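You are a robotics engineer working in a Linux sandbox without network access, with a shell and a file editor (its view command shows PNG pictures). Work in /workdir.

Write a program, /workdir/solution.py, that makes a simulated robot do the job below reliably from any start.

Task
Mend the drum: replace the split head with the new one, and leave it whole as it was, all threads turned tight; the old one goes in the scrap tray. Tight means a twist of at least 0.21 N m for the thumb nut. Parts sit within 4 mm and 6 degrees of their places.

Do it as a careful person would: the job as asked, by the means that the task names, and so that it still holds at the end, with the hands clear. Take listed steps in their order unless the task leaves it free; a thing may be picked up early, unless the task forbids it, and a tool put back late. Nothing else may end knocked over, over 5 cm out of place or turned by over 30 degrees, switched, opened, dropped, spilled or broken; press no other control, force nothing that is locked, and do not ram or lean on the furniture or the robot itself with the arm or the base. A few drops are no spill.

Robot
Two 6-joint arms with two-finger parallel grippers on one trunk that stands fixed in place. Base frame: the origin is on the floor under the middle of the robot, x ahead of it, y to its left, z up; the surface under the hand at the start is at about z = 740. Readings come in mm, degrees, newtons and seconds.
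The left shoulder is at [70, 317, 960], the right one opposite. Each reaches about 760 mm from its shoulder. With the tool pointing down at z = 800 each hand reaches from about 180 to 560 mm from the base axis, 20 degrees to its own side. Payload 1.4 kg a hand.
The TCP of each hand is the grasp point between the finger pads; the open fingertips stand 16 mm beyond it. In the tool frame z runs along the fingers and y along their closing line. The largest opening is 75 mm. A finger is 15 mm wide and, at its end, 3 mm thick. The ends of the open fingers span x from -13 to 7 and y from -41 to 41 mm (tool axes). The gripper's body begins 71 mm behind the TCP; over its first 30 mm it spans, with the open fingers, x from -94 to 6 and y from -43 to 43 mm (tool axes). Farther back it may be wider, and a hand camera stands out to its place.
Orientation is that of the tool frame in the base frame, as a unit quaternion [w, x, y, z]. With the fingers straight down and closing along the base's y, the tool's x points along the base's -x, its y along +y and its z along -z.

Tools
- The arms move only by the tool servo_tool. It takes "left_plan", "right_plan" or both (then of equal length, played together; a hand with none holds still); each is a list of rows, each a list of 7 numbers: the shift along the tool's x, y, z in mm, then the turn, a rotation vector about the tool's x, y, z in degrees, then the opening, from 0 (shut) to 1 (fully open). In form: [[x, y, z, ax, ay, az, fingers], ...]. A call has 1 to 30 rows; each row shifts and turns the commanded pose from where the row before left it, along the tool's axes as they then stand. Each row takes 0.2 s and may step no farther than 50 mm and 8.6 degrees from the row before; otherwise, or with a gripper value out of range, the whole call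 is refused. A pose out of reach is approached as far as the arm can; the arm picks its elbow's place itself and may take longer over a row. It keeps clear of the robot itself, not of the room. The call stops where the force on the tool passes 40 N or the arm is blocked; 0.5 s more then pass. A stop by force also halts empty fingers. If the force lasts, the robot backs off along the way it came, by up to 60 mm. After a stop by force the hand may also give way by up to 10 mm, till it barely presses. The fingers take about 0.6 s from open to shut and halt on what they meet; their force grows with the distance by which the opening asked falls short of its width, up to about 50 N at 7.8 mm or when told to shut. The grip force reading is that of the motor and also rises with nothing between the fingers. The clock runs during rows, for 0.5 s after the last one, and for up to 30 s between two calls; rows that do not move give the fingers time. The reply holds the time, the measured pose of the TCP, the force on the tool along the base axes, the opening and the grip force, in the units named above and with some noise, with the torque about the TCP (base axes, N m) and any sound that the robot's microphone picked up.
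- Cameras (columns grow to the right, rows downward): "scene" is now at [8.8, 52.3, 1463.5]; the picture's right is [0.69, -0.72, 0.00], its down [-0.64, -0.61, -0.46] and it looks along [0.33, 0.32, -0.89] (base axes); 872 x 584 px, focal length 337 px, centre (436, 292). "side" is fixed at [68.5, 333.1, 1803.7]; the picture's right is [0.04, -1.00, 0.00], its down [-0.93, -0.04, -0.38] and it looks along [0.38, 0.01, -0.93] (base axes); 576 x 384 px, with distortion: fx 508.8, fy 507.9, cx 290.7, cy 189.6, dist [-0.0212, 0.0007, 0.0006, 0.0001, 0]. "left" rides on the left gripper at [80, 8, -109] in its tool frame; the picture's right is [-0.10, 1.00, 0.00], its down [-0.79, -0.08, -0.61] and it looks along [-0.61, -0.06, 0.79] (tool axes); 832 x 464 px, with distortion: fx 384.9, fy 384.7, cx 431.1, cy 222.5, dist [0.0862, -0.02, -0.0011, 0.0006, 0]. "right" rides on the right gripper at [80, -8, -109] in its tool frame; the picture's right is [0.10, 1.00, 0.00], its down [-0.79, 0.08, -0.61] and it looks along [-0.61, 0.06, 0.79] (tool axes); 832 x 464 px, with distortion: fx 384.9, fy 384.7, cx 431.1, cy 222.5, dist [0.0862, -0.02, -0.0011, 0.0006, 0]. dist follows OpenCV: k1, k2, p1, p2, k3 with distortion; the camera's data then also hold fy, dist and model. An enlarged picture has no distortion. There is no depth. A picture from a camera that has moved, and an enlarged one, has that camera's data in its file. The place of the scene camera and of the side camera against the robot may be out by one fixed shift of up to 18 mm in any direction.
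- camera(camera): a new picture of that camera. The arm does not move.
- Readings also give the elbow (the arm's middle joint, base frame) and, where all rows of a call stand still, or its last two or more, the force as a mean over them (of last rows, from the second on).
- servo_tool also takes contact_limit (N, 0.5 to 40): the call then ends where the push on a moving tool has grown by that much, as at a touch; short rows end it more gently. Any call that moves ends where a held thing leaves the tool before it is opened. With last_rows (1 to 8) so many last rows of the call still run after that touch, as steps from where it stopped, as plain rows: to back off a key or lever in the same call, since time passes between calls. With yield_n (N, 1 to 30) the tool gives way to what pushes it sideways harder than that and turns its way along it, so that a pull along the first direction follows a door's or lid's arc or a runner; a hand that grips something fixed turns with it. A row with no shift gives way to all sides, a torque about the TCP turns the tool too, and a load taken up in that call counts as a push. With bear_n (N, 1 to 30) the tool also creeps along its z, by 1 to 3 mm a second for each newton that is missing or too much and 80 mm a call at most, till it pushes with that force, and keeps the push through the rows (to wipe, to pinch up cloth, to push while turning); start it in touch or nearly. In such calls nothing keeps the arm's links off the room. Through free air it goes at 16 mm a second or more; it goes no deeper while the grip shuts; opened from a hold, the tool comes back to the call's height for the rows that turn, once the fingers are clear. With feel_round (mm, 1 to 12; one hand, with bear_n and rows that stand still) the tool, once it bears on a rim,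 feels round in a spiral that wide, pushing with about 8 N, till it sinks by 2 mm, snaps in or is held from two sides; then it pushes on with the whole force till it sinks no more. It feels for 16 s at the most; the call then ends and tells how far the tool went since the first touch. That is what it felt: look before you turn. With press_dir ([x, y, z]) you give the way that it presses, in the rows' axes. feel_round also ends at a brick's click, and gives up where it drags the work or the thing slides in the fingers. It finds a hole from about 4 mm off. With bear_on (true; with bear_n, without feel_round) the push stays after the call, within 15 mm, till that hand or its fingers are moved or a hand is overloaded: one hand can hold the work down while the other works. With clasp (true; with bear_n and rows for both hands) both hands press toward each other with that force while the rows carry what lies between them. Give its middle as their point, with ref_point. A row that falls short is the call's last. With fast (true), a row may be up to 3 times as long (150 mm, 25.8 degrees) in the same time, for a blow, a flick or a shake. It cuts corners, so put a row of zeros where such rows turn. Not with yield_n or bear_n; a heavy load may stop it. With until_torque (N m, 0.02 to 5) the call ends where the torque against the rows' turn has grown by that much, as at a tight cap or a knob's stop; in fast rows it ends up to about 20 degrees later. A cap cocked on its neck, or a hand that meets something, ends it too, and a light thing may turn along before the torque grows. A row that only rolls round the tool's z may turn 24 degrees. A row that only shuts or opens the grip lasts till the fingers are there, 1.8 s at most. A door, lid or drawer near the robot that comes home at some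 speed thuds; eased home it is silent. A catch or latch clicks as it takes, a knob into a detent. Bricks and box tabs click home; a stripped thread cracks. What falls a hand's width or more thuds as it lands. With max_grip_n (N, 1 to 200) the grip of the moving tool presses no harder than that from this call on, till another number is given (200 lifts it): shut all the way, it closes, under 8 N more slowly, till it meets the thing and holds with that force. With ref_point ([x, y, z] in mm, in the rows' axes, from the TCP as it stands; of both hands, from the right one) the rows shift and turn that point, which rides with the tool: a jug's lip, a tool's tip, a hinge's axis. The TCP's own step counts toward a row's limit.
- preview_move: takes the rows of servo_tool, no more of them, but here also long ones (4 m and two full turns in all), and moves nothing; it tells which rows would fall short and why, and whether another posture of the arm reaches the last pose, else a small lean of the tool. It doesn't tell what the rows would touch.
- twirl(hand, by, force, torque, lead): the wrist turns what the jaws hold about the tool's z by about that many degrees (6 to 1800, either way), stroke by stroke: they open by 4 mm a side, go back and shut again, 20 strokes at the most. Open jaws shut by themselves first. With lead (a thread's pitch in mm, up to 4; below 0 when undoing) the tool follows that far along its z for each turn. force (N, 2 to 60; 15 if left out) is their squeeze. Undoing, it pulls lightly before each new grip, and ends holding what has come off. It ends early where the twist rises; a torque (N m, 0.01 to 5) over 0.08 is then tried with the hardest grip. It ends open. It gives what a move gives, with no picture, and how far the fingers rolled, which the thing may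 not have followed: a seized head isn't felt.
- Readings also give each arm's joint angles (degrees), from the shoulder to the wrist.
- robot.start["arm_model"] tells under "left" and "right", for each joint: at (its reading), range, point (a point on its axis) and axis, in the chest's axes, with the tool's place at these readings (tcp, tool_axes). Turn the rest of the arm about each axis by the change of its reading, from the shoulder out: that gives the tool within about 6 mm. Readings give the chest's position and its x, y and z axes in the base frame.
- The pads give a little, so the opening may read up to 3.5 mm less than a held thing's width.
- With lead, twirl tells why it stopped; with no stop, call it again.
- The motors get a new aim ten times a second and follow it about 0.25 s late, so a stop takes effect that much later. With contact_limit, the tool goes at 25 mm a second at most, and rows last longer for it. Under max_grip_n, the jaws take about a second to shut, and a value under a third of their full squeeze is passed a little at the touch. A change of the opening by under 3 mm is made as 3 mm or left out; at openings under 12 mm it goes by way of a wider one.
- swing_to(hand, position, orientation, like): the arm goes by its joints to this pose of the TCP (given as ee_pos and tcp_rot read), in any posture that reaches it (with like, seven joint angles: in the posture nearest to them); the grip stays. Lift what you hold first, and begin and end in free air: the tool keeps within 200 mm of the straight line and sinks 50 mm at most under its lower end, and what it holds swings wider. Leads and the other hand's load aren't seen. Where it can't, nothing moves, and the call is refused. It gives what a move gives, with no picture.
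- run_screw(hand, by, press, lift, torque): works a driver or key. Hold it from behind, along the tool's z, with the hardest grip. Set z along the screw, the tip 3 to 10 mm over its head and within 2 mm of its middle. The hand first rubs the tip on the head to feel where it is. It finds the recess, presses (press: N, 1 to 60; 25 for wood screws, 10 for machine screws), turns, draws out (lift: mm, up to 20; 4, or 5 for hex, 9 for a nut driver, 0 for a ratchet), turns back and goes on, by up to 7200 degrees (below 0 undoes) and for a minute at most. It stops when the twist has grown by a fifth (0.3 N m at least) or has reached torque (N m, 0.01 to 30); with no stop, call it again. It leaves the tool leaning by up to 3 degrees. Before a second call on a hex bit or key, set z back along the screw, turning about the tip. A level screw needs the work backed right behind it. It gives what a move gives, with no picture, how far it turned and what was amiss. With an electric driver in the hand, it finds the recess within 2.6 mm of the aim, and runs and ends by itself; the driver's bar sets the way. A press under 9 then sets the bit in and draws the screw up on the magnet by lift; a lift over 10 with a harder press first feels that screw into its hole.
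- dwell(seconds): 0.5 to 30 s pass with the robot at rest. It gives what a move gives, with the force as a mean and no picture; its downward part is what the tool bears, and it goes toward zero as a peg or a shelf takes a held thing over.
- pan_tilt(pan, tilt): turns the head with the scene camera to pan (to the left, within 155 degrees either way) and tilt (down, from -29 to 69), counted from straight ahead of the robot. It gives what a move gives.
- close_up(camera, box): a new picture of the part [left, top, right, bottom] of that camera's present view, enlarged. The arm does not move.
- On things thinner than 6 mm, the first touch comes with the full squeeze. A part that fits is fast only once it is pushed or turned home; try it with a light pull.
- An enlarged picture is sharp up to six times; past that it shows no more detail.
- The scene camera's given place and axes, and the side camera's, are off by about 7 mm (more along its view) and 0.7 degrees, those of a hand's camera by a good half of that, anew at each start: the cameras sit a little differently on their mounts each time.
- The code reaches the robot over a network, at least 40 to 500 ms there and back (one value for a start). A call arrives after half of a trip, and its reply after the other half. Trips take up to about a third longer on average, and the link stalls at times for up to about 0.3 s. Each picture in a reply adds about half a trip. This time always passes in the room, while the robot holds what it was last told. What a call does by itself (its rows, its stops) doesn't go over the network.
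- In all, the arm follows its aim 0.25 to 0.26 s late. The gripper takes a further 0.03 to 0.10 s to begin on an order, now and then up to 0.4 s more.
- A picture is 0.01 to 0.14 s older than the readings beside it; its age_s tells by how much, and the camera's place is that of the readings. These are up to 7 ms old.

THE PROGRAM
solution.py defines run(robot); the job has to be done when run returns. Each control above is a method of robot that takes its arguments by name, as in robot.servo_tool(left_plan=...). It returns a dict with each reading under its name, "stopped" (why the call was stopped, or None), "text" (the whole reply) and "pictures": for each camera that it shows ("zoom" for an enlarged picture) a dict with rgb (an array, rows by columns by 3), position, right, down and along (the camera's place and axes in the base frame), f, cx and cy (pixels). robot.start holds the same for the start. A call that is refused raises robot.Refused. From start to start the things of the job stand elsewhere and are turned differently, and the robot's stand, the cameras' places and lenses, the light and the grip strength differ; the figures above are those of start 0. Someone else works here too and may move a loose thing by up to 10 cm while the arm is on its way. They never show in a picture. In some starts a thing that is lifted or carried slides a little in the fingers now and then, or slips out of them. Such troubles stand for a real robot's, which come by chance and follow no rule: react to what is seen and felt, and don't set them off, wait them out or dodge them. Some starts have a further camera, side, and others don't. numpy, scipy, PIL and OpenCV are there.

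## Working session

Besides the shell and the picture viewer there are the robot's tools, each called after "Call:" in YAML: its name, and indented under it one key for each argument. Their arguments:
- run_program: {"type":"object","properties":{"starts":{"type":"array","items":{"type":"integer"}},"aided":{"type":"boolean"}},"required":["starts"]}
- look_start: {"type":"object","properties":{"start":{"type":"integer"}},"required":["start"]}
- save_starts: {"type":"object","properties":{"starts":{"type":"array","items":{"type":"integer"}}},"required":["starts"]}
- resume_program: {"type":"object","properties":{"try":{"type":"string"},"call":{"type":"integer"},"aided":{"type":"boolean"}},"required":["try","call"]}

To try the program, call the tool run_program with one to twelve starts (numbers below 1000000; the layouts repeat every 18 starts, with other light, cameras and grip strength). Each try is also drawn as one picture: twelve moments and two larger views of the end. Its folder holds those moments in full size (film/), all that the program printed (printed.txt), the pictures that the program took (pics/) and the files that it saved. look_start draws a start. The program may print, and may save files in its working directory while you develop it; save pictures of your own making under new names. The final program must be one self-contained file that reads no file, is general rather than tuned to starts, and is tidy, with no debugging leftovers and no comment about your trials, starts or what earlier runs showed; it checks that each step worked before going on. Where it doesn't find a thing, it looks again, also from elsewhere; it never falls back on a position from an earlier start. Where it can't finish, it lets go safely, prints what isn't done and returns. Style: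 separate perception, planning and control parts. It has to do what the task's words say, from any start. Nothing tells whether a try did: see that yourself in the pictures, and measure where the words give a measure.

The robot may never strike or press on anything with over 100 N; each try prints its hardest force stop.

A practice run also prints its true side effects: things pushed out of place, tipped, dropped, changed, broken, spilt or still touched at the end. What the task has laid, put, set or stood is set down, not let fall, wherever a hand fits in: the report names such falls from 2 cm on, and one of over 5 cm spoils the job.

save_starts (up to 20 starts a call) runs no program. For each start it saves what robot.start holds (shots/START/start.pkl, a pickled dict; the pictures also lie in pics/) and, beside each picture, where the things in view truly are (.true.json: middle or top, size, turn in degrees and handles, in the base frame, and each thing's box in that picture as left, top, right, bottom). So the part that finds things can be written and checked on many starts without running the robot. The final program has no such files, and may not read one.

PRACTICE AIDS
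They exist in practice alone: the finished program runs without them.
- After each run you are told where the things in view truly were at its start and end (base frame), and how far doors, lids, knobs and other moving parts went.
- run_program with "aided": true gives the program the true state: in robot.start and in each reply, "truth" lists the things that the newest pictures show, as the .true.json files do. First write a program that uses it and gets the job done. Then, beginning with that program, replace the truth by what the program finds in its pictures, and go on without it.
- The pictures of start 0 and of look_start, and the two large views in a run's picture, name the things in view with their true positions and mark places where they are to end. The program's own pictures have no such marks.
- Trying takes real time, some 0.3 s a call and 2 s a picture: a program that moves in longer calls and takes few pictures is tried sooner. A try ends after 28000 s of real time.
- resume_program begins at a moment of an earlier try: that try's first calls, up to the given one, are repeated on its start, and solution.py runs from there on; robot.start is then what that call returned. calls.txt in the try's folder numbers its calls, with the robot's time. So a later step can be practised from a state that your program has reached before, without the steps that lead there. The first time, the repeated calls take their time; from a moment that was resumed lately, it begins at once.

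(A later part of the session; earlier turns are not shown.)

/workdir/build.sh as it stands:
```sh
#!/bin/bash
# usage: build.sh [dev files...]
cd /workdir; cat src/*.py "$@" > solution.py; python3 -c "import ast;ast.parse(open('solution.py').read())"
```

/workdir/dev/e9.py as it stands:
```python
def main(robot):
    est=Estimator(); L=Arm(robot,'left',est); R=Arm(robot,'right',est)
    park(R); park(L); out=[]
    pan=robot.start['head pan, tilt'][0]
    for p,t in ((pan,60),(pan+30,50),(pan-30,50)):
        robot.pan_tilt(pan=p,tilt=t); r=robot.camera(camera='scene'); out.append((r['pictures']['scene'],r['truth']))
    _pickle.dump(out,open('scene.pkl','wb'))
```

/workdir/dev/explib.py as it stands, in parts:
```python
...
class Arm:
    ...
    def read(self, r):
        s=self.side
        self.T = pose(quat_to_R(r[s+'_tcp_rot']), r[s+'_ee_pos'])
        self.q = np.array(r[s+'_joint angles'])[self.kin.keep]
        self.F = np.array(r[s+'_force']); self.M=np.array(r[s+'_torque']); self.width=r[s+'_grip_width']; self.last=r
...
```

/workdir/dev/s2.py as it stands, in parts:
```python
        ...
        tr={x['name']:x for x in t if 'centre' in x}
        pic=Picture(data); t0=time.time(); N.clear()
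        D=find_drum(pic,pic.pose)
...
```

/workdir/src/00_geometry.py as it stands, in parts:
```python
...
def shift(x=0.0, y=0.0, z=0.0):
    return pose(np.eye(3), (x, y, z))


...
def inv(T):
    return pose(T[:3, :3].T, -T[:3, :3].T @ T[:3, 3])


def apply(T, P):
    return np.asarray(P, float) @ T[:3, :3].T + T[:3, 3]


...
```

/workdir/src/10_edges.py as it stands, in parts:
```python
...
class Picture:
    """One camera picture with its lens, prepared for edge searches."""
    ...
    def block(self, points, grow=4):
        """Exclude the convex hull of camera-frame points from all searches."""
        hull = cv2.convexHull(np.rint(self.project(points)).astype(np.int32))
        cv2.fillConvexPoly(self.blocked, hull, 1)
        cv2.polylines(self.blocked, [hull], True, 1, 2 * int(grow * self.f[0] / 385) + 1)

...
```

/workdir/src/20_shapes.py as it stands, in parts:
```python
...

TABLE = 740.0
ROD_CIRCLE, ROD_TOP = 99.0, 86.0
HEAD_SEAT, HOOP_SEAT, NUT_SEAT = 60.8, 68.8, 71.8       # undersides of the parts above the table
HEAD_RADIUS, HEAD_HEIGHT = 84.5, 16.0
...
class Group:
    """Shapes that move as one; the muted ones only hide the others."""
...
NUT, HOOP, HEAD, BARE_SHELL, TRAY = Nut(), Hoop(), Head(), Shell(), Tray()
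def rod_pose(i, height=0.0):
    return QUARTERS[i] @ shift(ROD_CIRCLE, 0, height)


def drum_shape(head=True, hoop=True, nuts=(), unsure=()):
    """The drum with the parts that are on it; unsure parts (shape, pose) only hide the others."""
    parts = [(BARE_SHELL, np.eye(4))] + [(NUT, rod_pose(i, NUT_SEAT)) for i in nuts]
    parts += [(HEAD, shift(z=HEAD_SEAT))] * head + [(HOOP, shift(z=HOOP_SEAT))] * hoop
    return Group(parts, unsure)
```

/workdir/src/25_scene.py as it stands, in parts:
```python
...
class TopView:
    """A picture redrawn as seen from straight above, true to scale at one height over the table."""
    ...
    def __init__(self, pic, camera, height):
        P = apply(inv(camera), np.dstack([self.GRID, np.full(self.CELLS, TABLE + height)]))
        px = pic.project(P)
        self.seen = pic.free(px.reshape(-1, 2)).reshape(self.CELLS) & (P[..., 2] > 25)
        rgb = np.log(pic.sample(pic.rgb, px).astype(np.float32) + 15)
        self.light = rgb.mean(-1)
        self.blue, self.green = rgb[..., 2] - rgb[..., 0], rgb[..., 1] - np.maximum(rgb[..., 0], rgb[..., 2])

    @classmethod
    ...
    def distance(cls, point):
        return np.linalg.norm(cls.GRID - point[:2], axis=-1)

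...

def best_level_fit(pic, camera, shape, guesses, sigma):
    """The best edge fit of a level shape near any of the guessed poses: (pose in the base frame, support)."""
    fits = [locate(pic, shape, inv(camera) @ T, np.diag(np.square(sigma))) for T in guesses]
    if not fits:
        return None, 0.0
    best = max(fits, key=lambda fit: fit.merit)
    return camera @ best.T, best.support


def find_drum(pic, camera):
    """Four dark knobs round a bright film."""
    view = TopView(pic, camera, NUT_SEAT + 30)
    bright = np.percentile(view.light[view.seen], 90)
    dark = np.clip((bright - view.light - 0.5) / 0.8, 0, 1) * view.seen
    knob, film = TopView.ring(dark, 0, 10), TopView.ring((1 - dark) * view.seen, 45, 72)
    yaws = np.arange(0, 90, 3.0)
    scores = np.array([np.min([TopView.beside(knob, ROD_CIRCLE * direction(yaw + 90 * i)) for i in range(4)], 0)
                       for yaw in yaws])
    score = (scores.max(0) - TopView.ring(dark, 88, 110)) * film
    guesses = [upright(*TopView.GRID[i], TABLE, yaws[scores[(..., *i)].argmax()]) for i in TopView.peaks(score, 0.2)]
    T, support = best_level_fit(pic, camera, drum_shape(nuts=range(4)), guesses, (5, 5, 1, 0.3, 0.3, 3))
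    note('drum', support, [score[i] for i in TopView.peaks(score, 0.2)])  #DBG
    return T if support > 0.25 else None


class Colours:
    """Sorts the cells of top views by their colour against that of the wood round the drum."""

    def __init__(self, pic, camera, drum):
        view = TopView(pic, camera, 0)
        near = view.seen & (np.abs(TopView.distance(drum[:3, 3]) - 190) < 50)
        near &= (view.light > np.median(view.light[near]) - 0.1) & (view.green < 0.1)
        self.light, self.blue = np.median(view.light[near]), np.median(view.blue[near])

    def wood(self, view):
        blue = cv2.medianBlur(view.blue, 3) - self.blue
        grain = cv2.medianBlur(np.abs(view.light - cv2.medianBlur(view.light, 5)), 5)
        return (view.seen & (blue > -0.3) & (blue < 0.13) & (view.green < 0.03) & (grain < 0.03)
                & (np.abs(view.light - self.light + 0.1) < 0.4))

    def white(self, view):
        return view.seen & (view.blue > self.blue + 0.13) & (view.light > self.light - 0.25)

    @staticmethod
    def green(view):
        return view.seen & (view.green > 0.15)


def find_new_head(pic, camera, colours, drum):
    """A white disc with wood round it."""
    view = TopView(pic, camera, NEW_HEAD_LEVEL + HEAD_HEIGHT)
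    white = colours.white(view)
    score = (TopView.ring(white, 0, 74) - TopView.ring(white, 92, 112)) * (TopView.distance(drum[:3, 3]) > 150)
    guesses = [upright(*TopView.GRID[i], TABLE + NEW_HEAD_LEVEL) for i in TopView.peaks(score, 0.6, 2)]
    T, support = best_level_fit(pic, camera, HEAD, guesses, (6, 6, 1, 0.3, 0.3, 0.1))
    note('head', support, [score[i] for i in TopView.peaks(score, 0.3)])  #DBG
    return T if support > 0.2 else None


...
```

```bash
cd /workdir && grep -v '#' runs/012_start3/notes.txt | head -56 | sed 's/lead.*p \[/p [/; s/  */ /g' | cut -c1-150
```

```text
arrive cmd [-0.25 0.6 -0.7 -0.4 0.35 0.35] q [ 0.1 -0.14 -0.06 -0.07 0.23 -0.28] p [1.3 0.3 1. ]
zero cmd [-0.25 0.6 -0.7 -0.4 0.35 0.35] q [ 0.1 -0.14 -0.06 -0.07 0.23 -0.28] p [1.3 0.3 1. ]
zero cmd [-0.25 0.6 -0.7 -0.4 0.35 0.35] q [ 0.1 -0.14 -0.06 -0.07 0.23 -0.28] p [1.3 0.3 1. ]
zero cmd [-0.25 0.6 -0.7 -0.4 0.35 0.35] q [ 0.1 -0.14 -0.06 -0.07 0.23 -0.28] p [1.3 0.3 1. ]
zero cmd [-0.25 0.6 -0.7 -0.4 0.35 0.35] q [ 0.1 -0.14 -0.06 -0.07 0.23 -0.28] p [1.3 0.3 1. ]
tiny cmd [-0.25 0.6 -0.7 -0.4 0.35 0.36] q [ 0.17 0.13 -0.48 -0.07 0.17 -0.1 ] p [ 2.9 -0.6 0.9]
tiny cmd [-0.25 0.6 -0.7 -0.4 0.35 0.35] q [ 0.11 0.12 -0.42 -0.13 0.17 0.1 ] p [ 2.7 -0.7 0.7]
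tiny cmd [-0.25 0.6 -0.7 -0.4 0.35 0.36] q [ 0.11 0.12 -0.42 -0.13 0.17 0.1 ] p [ 2.7 -0.7 0.7]
tiny cmd [-0.25 0.6 -0.7 -0.4 0.35 0.35] q [ 0.11 0.12 -0.42 -0.13 0.17 0.1 ] p [ 2.7 -0.7 0.7]
tiny cmd [-0.25 0.6 -0.7 -0.4 0.35 0.36] q [ 0.11 0.12 -0.42 -0.13 0.17 0.1 ] p [ 2.7 -0.7 0.7]
tiny cmd [-0.25 0.6 -0.7 -0.4 0.35 0.35] q [ 0.11 0.12 -0.42 -0.13 0.17 0.1 ] p [ 2.7 -0.7 0.7]
ramp2 cmd [-0.25 0.6 -0.5 -0.4 0.35 0.35] q [ 0.02 0.11 -0.45 -0.31 0.25 0.16] p [ 3.2 -1.5 0.7]
ramp2 cmd [-0.25 0.6 -0.3 -0.4 0.35 0.35] q [-0.1 0.1 -0.4 -0.3 0.36 0.14] p [ 2.7 -1.7 0.6]
ramp2 cmd [-0.25 0.6 -0.1 -0.4 0.35 0.35] q [-0.18 0.09 -0.38 -0.42 0.4 0.06] p [ 2.7 -2.3 0.5]
ramp2 cmd [-0.25 0.6 0.1 -0.4 0.35 0.35] q [-0.15 0.09 0.21 -0.57 0.23 0.09] p [ 0.8 -1. -1.7]
ramp2 cmd [-0.25 0.6 0.3 -0.4 0.35 0.35] q [-0.25 0.16 0.15 -0.51 0.45 -0.01] p [ 0.7 -1. -1.9]
ramp2 cmd [-0.25 0.6 0.5 -0.4 0.35 0.35] q [-0.24 0.16 0.22 -0.47 0.4 0. ] p [ 0.3 -0.7 -2.1]
ramp2 cmd [-0.25 0.6 0.7 -0.4 0.35 0.35] q [-0.23 0.18 0.19 -0.46 0.4 0.01] p [ 0.4 -0.7 -2.1]
ramp2 cmd [-0.25 0.6 0.9 -0.4 0.35 0.35] q [-0.21 0.07 0.84 -0.64 0.38 0.13] p [-1.3 1. -3.9]
ramp2 cmd [-0.25 0.6 0.7 -0.4 0.35 0.35] q [-0.2 0.12 0.76 -0.5 0.34 0.14] p [-1.5 1.1 -3.8]
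ramp2 cmd [-0.25 0.6 0.5 -0.4 0.35 0.35] q [-0.19 0.11 0.78 -0.51 0.34 0.15] p [-1.5 1.2 -3.8]
ramp2 cmd [-0.25 0.6 0.3 -0.4 0.35 0.35] q [-0.1 0.11 0.74 -0.51 0.24 0.28] p [-1.1 1.3 -3.7]
ramp2 cmd [-0.25 0.6 0.1 -0.4 0.35 0.35] q [-0.15 0.24 0.38 -0.28 0.24 0.24] p [-0.8 0.6 -3. ]
ramp2 cmd [-0.25 0.6 -0.1 -0.4 0.35 0.35] q [-0.11 0.37 -0.28 -0.22 0.3 0.13] p [ 1.6 -1.1 -1.4]
ramp2 cmd [-0.25 0.6 -0.3 -0.4 0.35 0.35] q [-0.16 0.46 -0.36 -0.08 0.36 0.08] p [ 1.3 -1. -1.5]
ramp2 cmd [-0.25 0.6 -0.5 -0.4 0.35 0.35] q [-0.08 0.38 -0.26 -0.5 0.27 0.16] p [ 2.5 -1.7 -1.7]
ramp2 cmd [-0.25 0.6 -0.7 -0.4 0.35 0.35] q [-0.16 0.35 -0.33 -0.51 0.32 0.19] p [ 2.6 -2.2 -1.3]
ramp2 cmd [-0.25 0.6 -0.9 -0.4 0.35 0.35] q [-0.17 0.35 -0.85 -0.24 0.29 0.18] p [ 3.6 -3.3 0.8]
ramp2 cmd [-0.25 0.6 -1.1 -0.4 0.35 0.35] q [-0.19 0.31 -0.8 -0.35 0.34 0.2 ] p [ 3.8 -3.5 0.8]
ramp2 cmd [-0.25 0.6 -1.3 -0.4 0.35 0.35] q [-0.12 0.28 -0.77 -0.52 0.27 0.27] p [ 4.4 -3.6 0.7]
ramp2 cmd [-0.25 0.6 -1.5 -0.4 0.35 0.35] q [-0.17 0.36 -1.11 -0.47 0.35 0.22] p [ 5.4 -4.6 1.5]
ramp2 cmd [-0.25 0.6 -1.7 -0.4 0.35 0.35] q [-0.18 0.4 -1.22 -0.4 0.35 0.21] p [ 5.5 -4.8 1.7]
ramp2 cmd [-0.25 0.6 -1.9 -0.4 0.35 0.35] q [-0.16 0.34 -1.57 -0.35 0.37 0.23] p [ 6.8 -5.7 3.4]
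ramp0 cmd [-0.15 0.6 -1.9 -0.4 0.35 0.35] q [-0.16 0.33 -1.58 -0.33 0.37 0.23] p [ 6.8 -5.7 3.5]
ramp0 cmd [-0.05 0.6 -1.9 -0.4 0.35 0.35] q [-0.05 0.35 -1.68 -0.4 0.31 0.2 ] p [ 7.7 -5.8 3.7]
ramp0 cmd [ 0.05 0.6 -1.9 -0.4 0.35 0.35] q [ 0.03 0.36 -1.69 -0.39 0.3 0.28] p [ 8.1 -5.4 3.7]
ramp0 cmd [ 0.15 0.6 -1.9 -0.4 0.35 0.35] q [ 0.06 0.35 -1.65 -0.42 0.3 0.31] p [ 8.2 -5.2 3.6]
ramp0 cmd [ 0.25 0.6 -1.9 -0.4 0.35 0.35] q [ 0.09 0.36 -1.7 -0.39 0.3 0.34] p [ 8.4 -5.1 3.7]
ramp0 cmd [ 0.35 0.6 -1.9 -0.4 0.35 0.35] q [ 0.07 0.29 -1.6 -0.52 0.34 0.32] p [ 8.5 -5.2 3.7]
ramp0 cmd [ 0.45 0.6 -1.9 -0.4 0.35 0.35] q [ 0.18 0.38 -1.68 -0.43 0.3 0.32] p [ 8.8 -4.7 3.5]
ramp0 cmd [ 0.55 0.6 -1.9 -0.4 0.35 0.35] q [ 0.27 0.3 -1.57 -0.56 0.34 0.26] p [ 9.3 -4.3 3.5]
ramp0 cmd [ 0.45 0.6 -1.9 -0.4 0.35 0.35] q [ 0.26 0.28 -1.54 -0.57 0.34 0.25] p [ 9.2 -4.3 3.5]
ramp0 cmd [ 0.35 0.6 -1.9 -0.4 0.35 0.35] q [ 0.19 0.29 -1.56 -0.57 0.34 0.33] p [ 9. -4.6 3.5]
ramp0 cmd [ 0.25 0.6 -1.9 -0.4 0.35 0.35] q [ 0.19 0.29 -1.56 -0.57 0.34 0.33] p [ 9. -4.6 3.5]
ramp0 cmd [ 0.15 0.6 -1.9 -0.4 0.35 0.35] q [ 0.14 0.29 -1.55 -0.57 0.34 0.27] p [ 8.7 -4.9 3.5]
ramp0 cmd [ 0.05 0.6 -1.9 -0.4 0.35 0.35] q [ 0.07 0.28 -1.54 -0.58 0.34 0.31] p [ 8.4 -5.2 3.5]
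ramp0 cmd [-0.05 0.6 -1.9 -0.4 0.35 0.35] q [ 0.07 0.28 -1.54 -0.58 0.34 0.31] p [ 8.4 -5.2 3.5]
ramp0 cmd [-0.15 0.6 -1.9 -0.4 0.35 0.35] q [ 0.02 0.33 -1.67 -0.5 0.35 0.27] p [ 8.4 -5.6 3.7]
ramp0 cmd [-0.25 0.6 -1.9 -0.4 0.35 0.35] q [ 0.01 0.32 -1.64 -0.51 0.35 0.26] p [ 8.3 -5.6 3.7]
ramp0 cmd [-0.35 0.6 -1.9 -0.4 0.35 0.35] q [-0.07 0.32 -1.65 -0.5 0.35 0.32] p [ 8. -6. 3.7]
ramp0 cmd [-0.45 0.6 -1.9 -0.4 0.35 0.35] q [-0.14 0.33 -1.69 -0.48 0.35 0.25] p [ 7.7 -6.4 3.8]
ramp0 cmd [-0.55 0.6 -1.9 -0.4 0.35 0.35] q [-0.19 0.43 -1.85 -0.31 0.31 0.31] p [ 7.4 -6.7 3.9]
ramp0 cmd [-0.65 0.6 -1.9 -0.4 0.35 0.35] q [-0.29 0.3 -1.64 -0.49 0.35 0.32] p [ 7. -7. 3.8]
ramp0 cmd [-0.75 0.6 -1.9 -0.4 0.35 0.35] q [-0.43 0.27 -1.6 -0.51 0.35 0.32] p [ 6.3 -7.6 3.8]
ramp0 cmd [-0.85 0.6 -1.9 -0.4 0.35 0.35] q [-0.51 0.29 -1.62 -0.5 0.35 0.35] p [ 6. -8. 3.8]
ramp4 cmd [-0.85 0.6 -1.9 -0.4 0.5 0.35] q [-0.51 0.29 -1.62 -0.5 0.35 0.35] p [ 6. -8. 3.8]
```

```bash
cd /workdir && python3 - <<'EOF'
s=open('src/25_scene.py').read()
a=s.index("class Colours:"); b=s.index("def find_new_head")
s=s[:a]+'''class Colours:
    """Sorts the cells of top views by their colour against that of the wood round the drum."""

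    def __init__(self, pic, camera, drum):
        view = TopView(pic, camera, 0)
        near = view.seen & (np.abs(TopView.distance(drum[:3, 3]) - 190) < 50)
        near &= (view.light > np.median(view.light[near]) - 0.1) & (view.green < 0.1)
        self.light, self.blue, self.grain = (np.median(image[near]) for image in (view.light, view.blue, view.grain))

    def wood(self, view):
        return (view.seen & (np.abs(view.blue - self.blue + 0.09) < 0.22) & (view.green < 0.03)
                & (view.grain < 2.5 * self.grain + 0.02) & (np.abs(view.light - self.light + 0.1) < 0.4))

    def white(self, view):
        return view.seen & (view.blue > self.blue + 0.13) & (view.light > self.light - 0.25)

    @staticmethod
    def green(view):
        return view.seen & (view.green > 0.15)


'''+s[b:]
s=s.replace('''        self.blue, self.green = rgb[..., 2] - rgb[..., 0], rgb[..., 1] - np.maximum(rgb[..., 0], rgb[..., 2])
''','''        self.grain = cv2.medianBlur(np.abs(self.light - cv2.medianBlur(self.light, 5)), 5)
        self.blue = cv2.medianBlur(rgb[..., 2] - rgb[..., 0], 3)
        self.green = rgb[..., 1] - np.maximum(rgb[..., 0], rgb[..., 2])
''')
open('src/25_scene.py','w').write(s)
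s=open('src/20_shapes.py').read()
s=s.replace("TABLE = 740.0\n","TABLE = 740.0\nPLATE = np.array([(-60, -410, 870), (152, 410, 895.0)])  # corners of the robot's shoulder plate\n")
s=s.replace('''def drum_shape(head=True, hoop=True, nuts=(), unsure=()):
    """The drum with the parts that are on it; unsure parts (shape, pose) only hide the others."""
    parts = [(BARE_SHELL, np.eye(4))] + [(NUT, rod_pose(i, NUT_SEAT)) for i in nuts]
    parts += [(HEAD, shift(z=HEAD_SEAT))] * head + [(HOOP, shift(z=HOOP_SEAT))] * hoop
    return Group(parts, unsure)''','''def drum_shape(head, hoop, nuts):
    """The drum with the parts that are on it; nuts gives the height of each nut by its rod."""
    parts = [(BARE_SHELL, np.eye(4))] + [(NUT, rod_pose(i, height)) for i, height in nuts.items()]
    return Group(parts + [(HEAD, shift(z=HEAD_SEAT))] * head + [(HOOP, shift(z=HOOP_SEAT))] * hoop)


WHOLE_DRUM = drum_shape(True, True, dict.fromkeys(range(4), NUT_SEAT))''')
open('src/20_shapes.py','w').write(s)
s=open('src/25_scene.py').read().replace("drum_shape(nuts=range(4))","WHOLE_DRUM")
s=s.replace('''def best_level_fit(''','''def head_picture(data):
    """A picture from the head camera without the shoulder plate."""
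    pic = Picture(data)
    corners = [(x, y, PLATE[1, 2]) for x in (20, PLATE[1, 0] + 10) for y in PLATE[:, 1]]
    pic.block(apply(inv(pic.pose), corners))
    return pic


def best_level_fit(''')
open('src/25_scene.py','w').write(s)
s=open('dev/s2.py').read().replace("pic=Picture(data)","pic=head_picture(data)")
open('dev/s2.py','w').write(s)
EOF
python3 dev/s2.py 1 | cut -c1-100
```

```text
013_start18 0 [ 7.3  0.2 -0.1] [  4.8  -2.7 -27. ] None 2.2 drum 0.63 [0.6 0.5 0.4]|head 0.59 [1.  0
013_start19 0 [11.1 -7.4  0.2] [11.  -4.6 41. ] [ 10.7 -12.2   0.3] 1.7 drum 0.54 [0.4 0.3]|head 0.4
013_start20 0 [-0.5  2.8  0.4] [-3.5  2.1 10. ] None 2.3 drum 0.6 [0.4 0.3 0.2]|head 0.55 [1.  0.6 0
013_start21 0 [-10.6   2.7  -0.6] [-12.8  -0.6  27. ] [-15.2   3.5  -1. ] 1.7 drum 0.55 [0.4 0.3]|he
013_start22 0 [-2.9  7.1 -0.3] [ -6.9   5.  -26. ] [-7.7  9.9 -0.3] 1.0 drum 0.6 [0.4]|head 0.66 [1.
013_start23 0 [ 1.2 17.2 -0.2] [ -3.   16.6 -23. ] [ 3.5 22.7  0.6] 1.1 drum 0.53 [0.4]|head 0.55 [1
013_start24 0 [-9.6 12.2 -0.1] [-14.9   9.4  20. ] [-14.5  13.8   0.2] 2.1 drum 0.57 [0.4 0.3 0.2]|h
013_start25 0 [7.  6.8 0.2] [13.2 12.7  6. ] [5.6 2.2 0.3] 1.6 drum 0.53 [0.4 0.3]|head 0.49 [1.  0.
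013_start30 0 [-4.8  9.7  0.3] [-11.4   9.7 -29. ] [-6.   8.1 -0.7] 1.6 drum 0.58 [0.5 0.3]|head 0.5
013_start35 0 [-7.3  6.2  0.2] [-13.2   4.9  13. ] [-8.1  6.2  0.4] 2.2 drum 0.57 [0.5 0.2 0.2]|head
```

View /workdir/view/a.png

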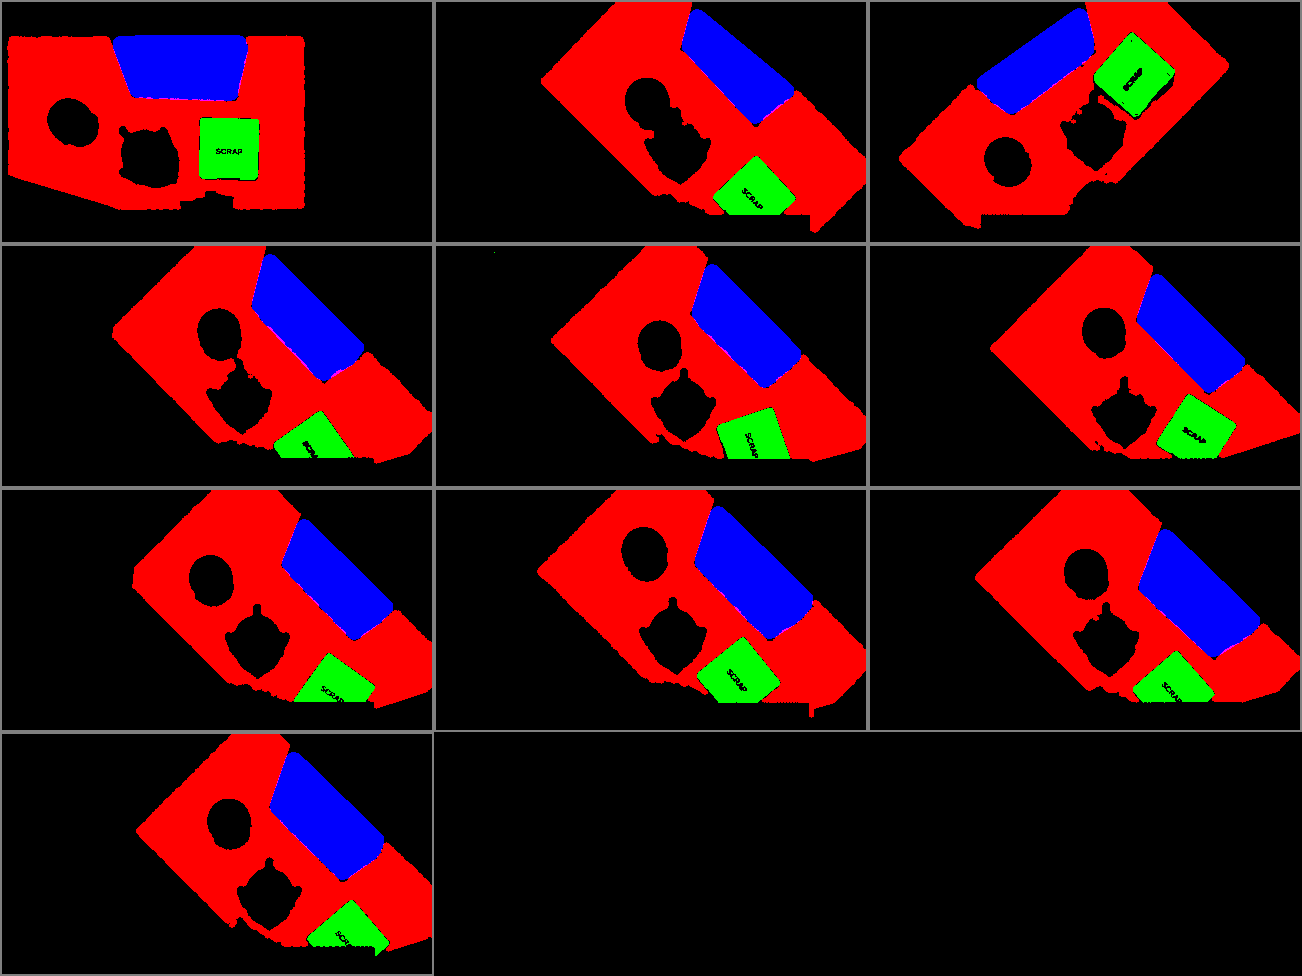

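```bash
cd /workdir && ./build.sh dev/devlib.py dev/explib2.py dev/e9.py && echo ok
```

```text
ok
```

Call:
run_program:
  starts: [26,27,28,29,31,32,33,34]
  aided: true

```text
start 26: the program ran to its end; ended at 18 s after 10 calls; force stops 0; side effects: none; picture: runs/014_start26/film.png
truly, at the start (base frame, mm): new head middle [646.0, 101.0, 779.0], turned -155.0 degrees; drum hoop middle [417.0, 7.0, 821.0], turned -135.0 degrees; thumb nut middle [417.0, -92.0, 831.0], turned -135.0 degrees; thumb nut middle [516.0, 7.0, 831.0], turned -135.0 degrees; thumb nut middle [417.0, 106.0, 831.0], turned -135.0 degrees; thumb nut middle [318.0, 7.0, 831.0], turned -135.0 degrees; split head middle [417.0, 7.0, 809.0], turned -135.0 degrees; scrap tray top [273.0, -304.0, 744.0], turned -126.0 degrees; small drum shell middle [417.0, 7.0, 783.0], turned -135.0 degrees; scrap tray middle [273.0, -304.0, 755.0], turned -126.0 degrees
truly, at the end (base frame, mm): new head middle [646.0, 101.0, 779.0], turned -155.0 degrees; drum hoop middle [417.0, 7.0, 821.0], turned -135.0 degrees; thumb nut middle [417.0, -92.0, 831.0], turned -135.0 degrees; thumb nut middle [516.0, 7.0, 831.0], turned -135.0 degrees; thumb nut middle [417.0, 106.0, 831.0], turned -135.0 degrees; thumb nut middle [318.0, 7.0, 831.0], turned -135.0 degrees; split head middle [417.0, 7.0, 809.0], turned -135.0 degrees; scrap tray top [273.0, -304.0, 744.0], turned -126.0 degrees; scrap tray middle [273.0, -304.0, 755.0], turned -126.0 degrees

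start 27: the program ran to its end; ended at 17 s after 10 calls; force stops 0; side effects: none; picture: runs/014_start27/film.png
truly, at the start (base frame, mm): new head middle [655.0, 129.0, 779.0], turned -139.0 degrees; drum hoop middle [417.0, 7.0, 821.0], turned -135.0 degrees; thumb nut middle [417.0, -92.0, 831.0], turned -135.0 degrees; thumb nut middle [516.0, 7.0, 831.0], turned -135.0 degrees; thumb nut middle [417.0, 106.0, 831.0], turned -135.0 degrees; thumb nut middle [318.0, 7.0, 831.0], turned -135.0 degrees; split head middle [417.0, 7.0, 809.0], turned -135.0 degrees; scrap tray top [264.0, -261.0, 744.0], turned -105.0 degrees; small drum shell middle [417.0, 7.0, 783.0], turned -135.0 degrees; scrap tray middle [264.0, -261.0, 755.0], turned -105.0 degrees; leaflet middle [674.0, -283.0, 873.0], turned -131.0 degrees
truly, at the end (base frame, mm): new head middle [655.0, 129.0, 779.0], turned -139.0 degrees; drum hoop middle [417.0, 7.0, 821.0], turned -135.0 degrees; thumb nut middle [417.0, -92.0, 831.0], turned -135.0 degrees; thumb nut middle [516.0, 7.0, 831.0], turned -135.0 degrees; thumb nut middle [417.0, 106.0, 831.0], turned -135.0 degrees; thumb nut middle [318.0, 7.0, 831.0], turned -135.0 degrees; split head middle [417.0, 7.0, 809.0], turned -135.0 degrees; scrap tray top [264.0, -261.0, 744.0], turned -105.0 degrees; scrap tray middle [264.0, -261.0, 755.0], turned -105.0 degrees

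start 28: the program ran to its end; ended at 18 s after 10 calls; force stops 0; side effects: none; picture: runs/014_start28/film.png
truly, at the start (base frame, mm): new head middle [698.0, 212.0, 779.0], turned -156.0 degrees; drum hoop middle [417.0, 7.0, 821.0], turned -135.0 degrees; thumb nut middle [417.0, -92.0, 831.0], turned -135.0 degrees; thumb nut middle [516.0, 7.0, 831.0], turned -135.0 degrees; thumb nut middle [417.0, 106.0, 831.0], turned -135.0 degrees; thumb nut middle [318.0, 7.0, 831.0], turned -135.0 degrees; split head middle [417.0, 7.0, 809.0], turned -135.0 degrees; scrap tray top [242.0, -243.0, 744.0], turned -149.0 degrees; scrap tray middle [242.0, -243.0, 755.0], turned -149.0 degrees; small drum shell middle [417.0, 7.0, 783.0], turned -135.0 degrees
truly, at the end (base frame, mm): new head middle [698.0, 212.0, 779.0], turned -156.0 degrees; drum hoop middle [417.0, 7.0, 821.0], turned -135.0 degrees; thumb nut middle [417.0, -92.0, 831.0], turned -135.0 degrees; thumb nut middle [516.0, 7.0, 831.0], turned -135.0 degrees; thumb nut middle [417.0, 106.0, 831.0], turned -135.0 degrees; thumb nut middle [318.0, 7.0, 831.0], turned -135.0 degrees; split head middle [417.0, 7.0, 809.0], turned -135.0 degrees; scrap tray top [242.0, -243.0, 744.0], turned -149.0 degrees; scrap tray middle [242.0, -243.0, 755.0], turned -149.0 degrees

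start 29: the program ran to its end; ended at 15 s after 10 calls; force stops 0; side effects: none; picture: runs/014_start29/film.png
truly, at the start (base frame, mm): new head middle [694.0, 165.0, 779.0], turned -107.0 degrees; drum hoop middle [417.0, 7.0, 821.0], turned -135.0 degrees; thumb nut middle [417.0, -92.0, 831.0], turned -135.0 degrees; thumb nut middle [516.0, 7.0, 831.0], turned -135.0 degrees; thumb nut middle [417.0, 106.0, 831.0], turned -135.0 degrees; thumb nut middle [318.0, 7.0, 831.0], turned -135.0 degrees; split head middle [417.0, 7.0, 809.0], turned -135.0 degrees; scrap tray top [313.0, -302.0, 744.0], turned -128.0 degrees; scrap tray middle [313.0, -302.0, 755.0], turned -128.0 degrees; small drum shell middle [417.0, 7.0, 783.0], turned -135.0 degrees; leaflet middle [753.0, -226.0, 873.0], turned -139.0 degrees
truly, at the end (base frame, mm): new head middle [694.0, 165.0, 779.0], turned -107.0 degrees; drum hoop middle [417.0, 7.0, 821.0], turned -135.0 degrees; thumb nut middle [417.0, -92.0, 831.0], turned -135.0 degrees; thumb nut middle [516.0, 7.0, 831.0], turned -135.0 degrees; thumb nut middle [417.0, 106.0, 831.0], turned -135.0 degrees; thumb nut middle [318.0, 7.0, 831.0], turned -135.0 degrees; split head middle [417.0, 7.0, 809.0], turned -135.0 degrees; scrap tray top [313.0, -302.0, 744.0], turned -128.0 degrees; scrap tray middle [313.0, -302.0, 755.0], turned -128.0 degrees

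start 31: the program ran to its end; ended at 19 s after 10 calls; force stops 0; side effects: none; picture: runs/014_start31/film.png
truly, at the start (base frame, mm): new head middle [722.0, 194.0, 779.0], turned -140.0 degrees; drum hoop middle [417.0, 7.0, 821.0], turned -135.0 degrees; thumb nut middle [417.0, -92.0, 831.0], turned -135.0 degrees; thumb nut middle [516.0, 7.0, 831.0], turned -135.0 degrees; thumb nut middle [417.0, 106.0, 831.0], turned -135.0 degrees; thumb nut middle [318.0, 7.0, 831.0], turned -135.0 degrees; split head middle [417.0, 7.0, 809.0], turned -135.0 degrees; scrap tray top [225.0, -284.0, 744.0], turned -132.0 degrees; small drum shell middle [417.0, 7.0, 783.0], turned -135.0 degrees; scrap tray middle [225.0, -284.0, 755.0], turned -132.0 degrees; leaflet middle [708.0, -251.0, 873.0], turned -131.0 degrees
truly, at the end (base frame, mm): new head middle [722.0, 194.0, 779.0], turned -140.0 degrees; drum hoop middle [417.0, 7.0, 821.0], turned -135.0 degrees; thumb nut middle [417.0, -92.0, 831.0], turned -135.0 degrees; thumb nut middle [516.0, 7.0, 831.0], turned -135.0 degrees; thumb nut middle [417.0, 106.0, 831.0], turned -135.0 degrees; thumb nut middle [318.0, 7.0, 831.0], turned -135.0 degrees; split head middle [417.0, 7.0, 809.0], turned -135.0 degrees; scrap tray top [225.0, -284.0, 744.0], turned -132.0 degrees; scrap tray middle [225.0, -284.0, 755.0], turned -132.0 degrees

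start 32: the program ran to its end; ended at 18 s after 10 calls; force stops 0; side effects: none; picture: runs/014_start32/film.png
truly, at the start (base frame, mm): new head middle [648.0, 164.0, 779.0], turned -116.0 degrees; drum hoop middle [417.0, 7.0, 821.0], turned -135.0 degrees; thumb nut middle [417.0, -92.0, 831.0], turned -135.0 degrees; thumb nut middle [516.0, 7.0, 831.0], turned -135.0 degrees; thumb nut middle [417.0, 106.0, 831.0], turned -135.0 degrees; thumb nut middle [318.0, 7.0, 831.0], turned -135.0 degrees; split head middle [417.0, 7.0, 809.0], turned -135.0 degrees; scrap tray top [327.0, -246.0, 744.0], turned -127.0 degrees; scrap tray middle [327.0, -246.0, 755.0], turned -127.0 degrees; small drum shell middle [417.0, 7.0, 783.0], turned -135.0 degrees; leaflet middle [609.0, -318.0, 873.0], turned -136.0 degrees
truly, at the end (base frame, mm): new head middle [648.0, 164.0, 779.0], turned -116.0 degrees; drum hoop middle [417.0, 7.0, 821.0], turned -135.0 degrees; thumb nut middle [417.0, -92.0, 831.0], turned -135.0 degrees; thumb nut middle [516.0, 7.0, 831.0], turned -135.0 degrees; thumb nut middle [417.0, 106.0, 831.0], turned -135.0 degrees; thumb nut middle [318.0, 7.0, 831.0], turned -135.0 degrees; split head middle [417.0, 7.0, 809.0], turned -135.0 degrees; scrap tray top [327.0, -246.0, 744.0], turned -127.0 degrees

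start 33: the program ran to its end; ended at 19 s after 10 calls; force stops 0; side effects: none; picture: runs/014_start33/film.png
truly, at the start (base frame, mm): new head middle [669.0, 97.0, 779.0], turned -127.0 degrees; drum hoop middle [417.0, 7.0, 821.0], turned -135.0 degrees; thumb nut middle [417.0, -92.0, 831.0], turned -135.0 degrees; thumb nut middle [516.0, 7.0, 831.0], turned -135.0 degrees; thumb nut middle [417.0, 106.0, 831.0], turned -135.0 degrees; thumb nut middle [318.0, 7.0, 831.0], turned -135.0 degrees; split head middle [417.0, 7.0, 809.0], turned -135.0 degrees; scrap tray top [249.0, -262.0, 744.0], turned -125.0 degrees; small drum shell middle [417.0, 7.0, 783.0], turned -135.0 degrees; scrap tray middle [249.0, -262.0, 755.0], turned -125.0 degrees
truly, at the end (base frame, mm): new head middle [669.0, 97.0, 779.0], turned -127.0 degrees; drum hoop middle [417.0, 7.0, 821.0], turned -135.0 degrees; thumb nut middle [417.0, -92.0, 831.0], turned -135.0 degrees; thumb nut middle [516.0, 7.0, 831.0], turned -135.0 degrees; thumb nut middle [417.0, 106.0, 831.0], turned -135.0 degrees; thumb nut middle [318.0, 7.0, 831.0], turned -135.0 degrees; split head middle [417.0, 7.0, 809.0], turned -135.0 degrees; scrap tray top [249.0, -262.0, 744.0], turned -125.0 degrees; scrap tray middle [249.0, -262.0, 755.0], turned -125.0 degrees

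start 34: the program ran to its end; ended at 21 s after 10 calls; force stops 0; side effects: none; picture: runs/014_start34/film.png
truly, at the start (base frame, mm): new head middle [711.0, 149.0, 779.0], turned -158.0 degrees; drum hoop middle [417.0, 7.0, 821.0], turned -135.0 degrees; thumb nut middle [417.0, -92.0, 831.0], turned -135.0 degrees; thumb nut middle [516.0, 7.0, 831.0], turned -135.0 degrees; thumb nut middle [417.0, 106.0, 831.0], turned -135.0 degrees; thumb nut middle [318.0, 7.0, 831.0], turned -135.0 degrees; split head middle [417.0, 7.0, 809.0], turned -135.0 degrees; scrap tray top [313.0, -261.0, 744.0], turned -133.0 degrees; small drum shell middle [417.0, 7.0, 783.0], turned -135.0 degrees; scrap tray middle [313.0, -261.0, 755.0], turned -133.0 degrees; leaflet middle [668.0, -307.0, 873.0], turned -133.0 degrees
truly, at the end (base frame, mm): new head middle [711.0, 149.0, 779.0], turned -158.0 degrees; drum hoop middle [417.0, 7.0, 821.0], turned -135.0 degrees; thumb nut middle [417.0, -92.0, 831.0], turned -135.0 degrees; thumb nut middle [516.0, 7.0, 831.0], turned -135.0 degrees; thumb nut middle [417.0, 106.0, 831.0], turned -135.0 degrees; thumb nut middle [318.0, 7.0, 831.0], turned -135.0 degrees; split head middle [417.0, 7.0, 809.0], turned -135.0 degrees; scrap tray top [313.0, -261.0, 744.0], turned -133.0 degrees; scrap tray middle [313.0, -261.0, 755.0], turned -133.0 degrees
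```

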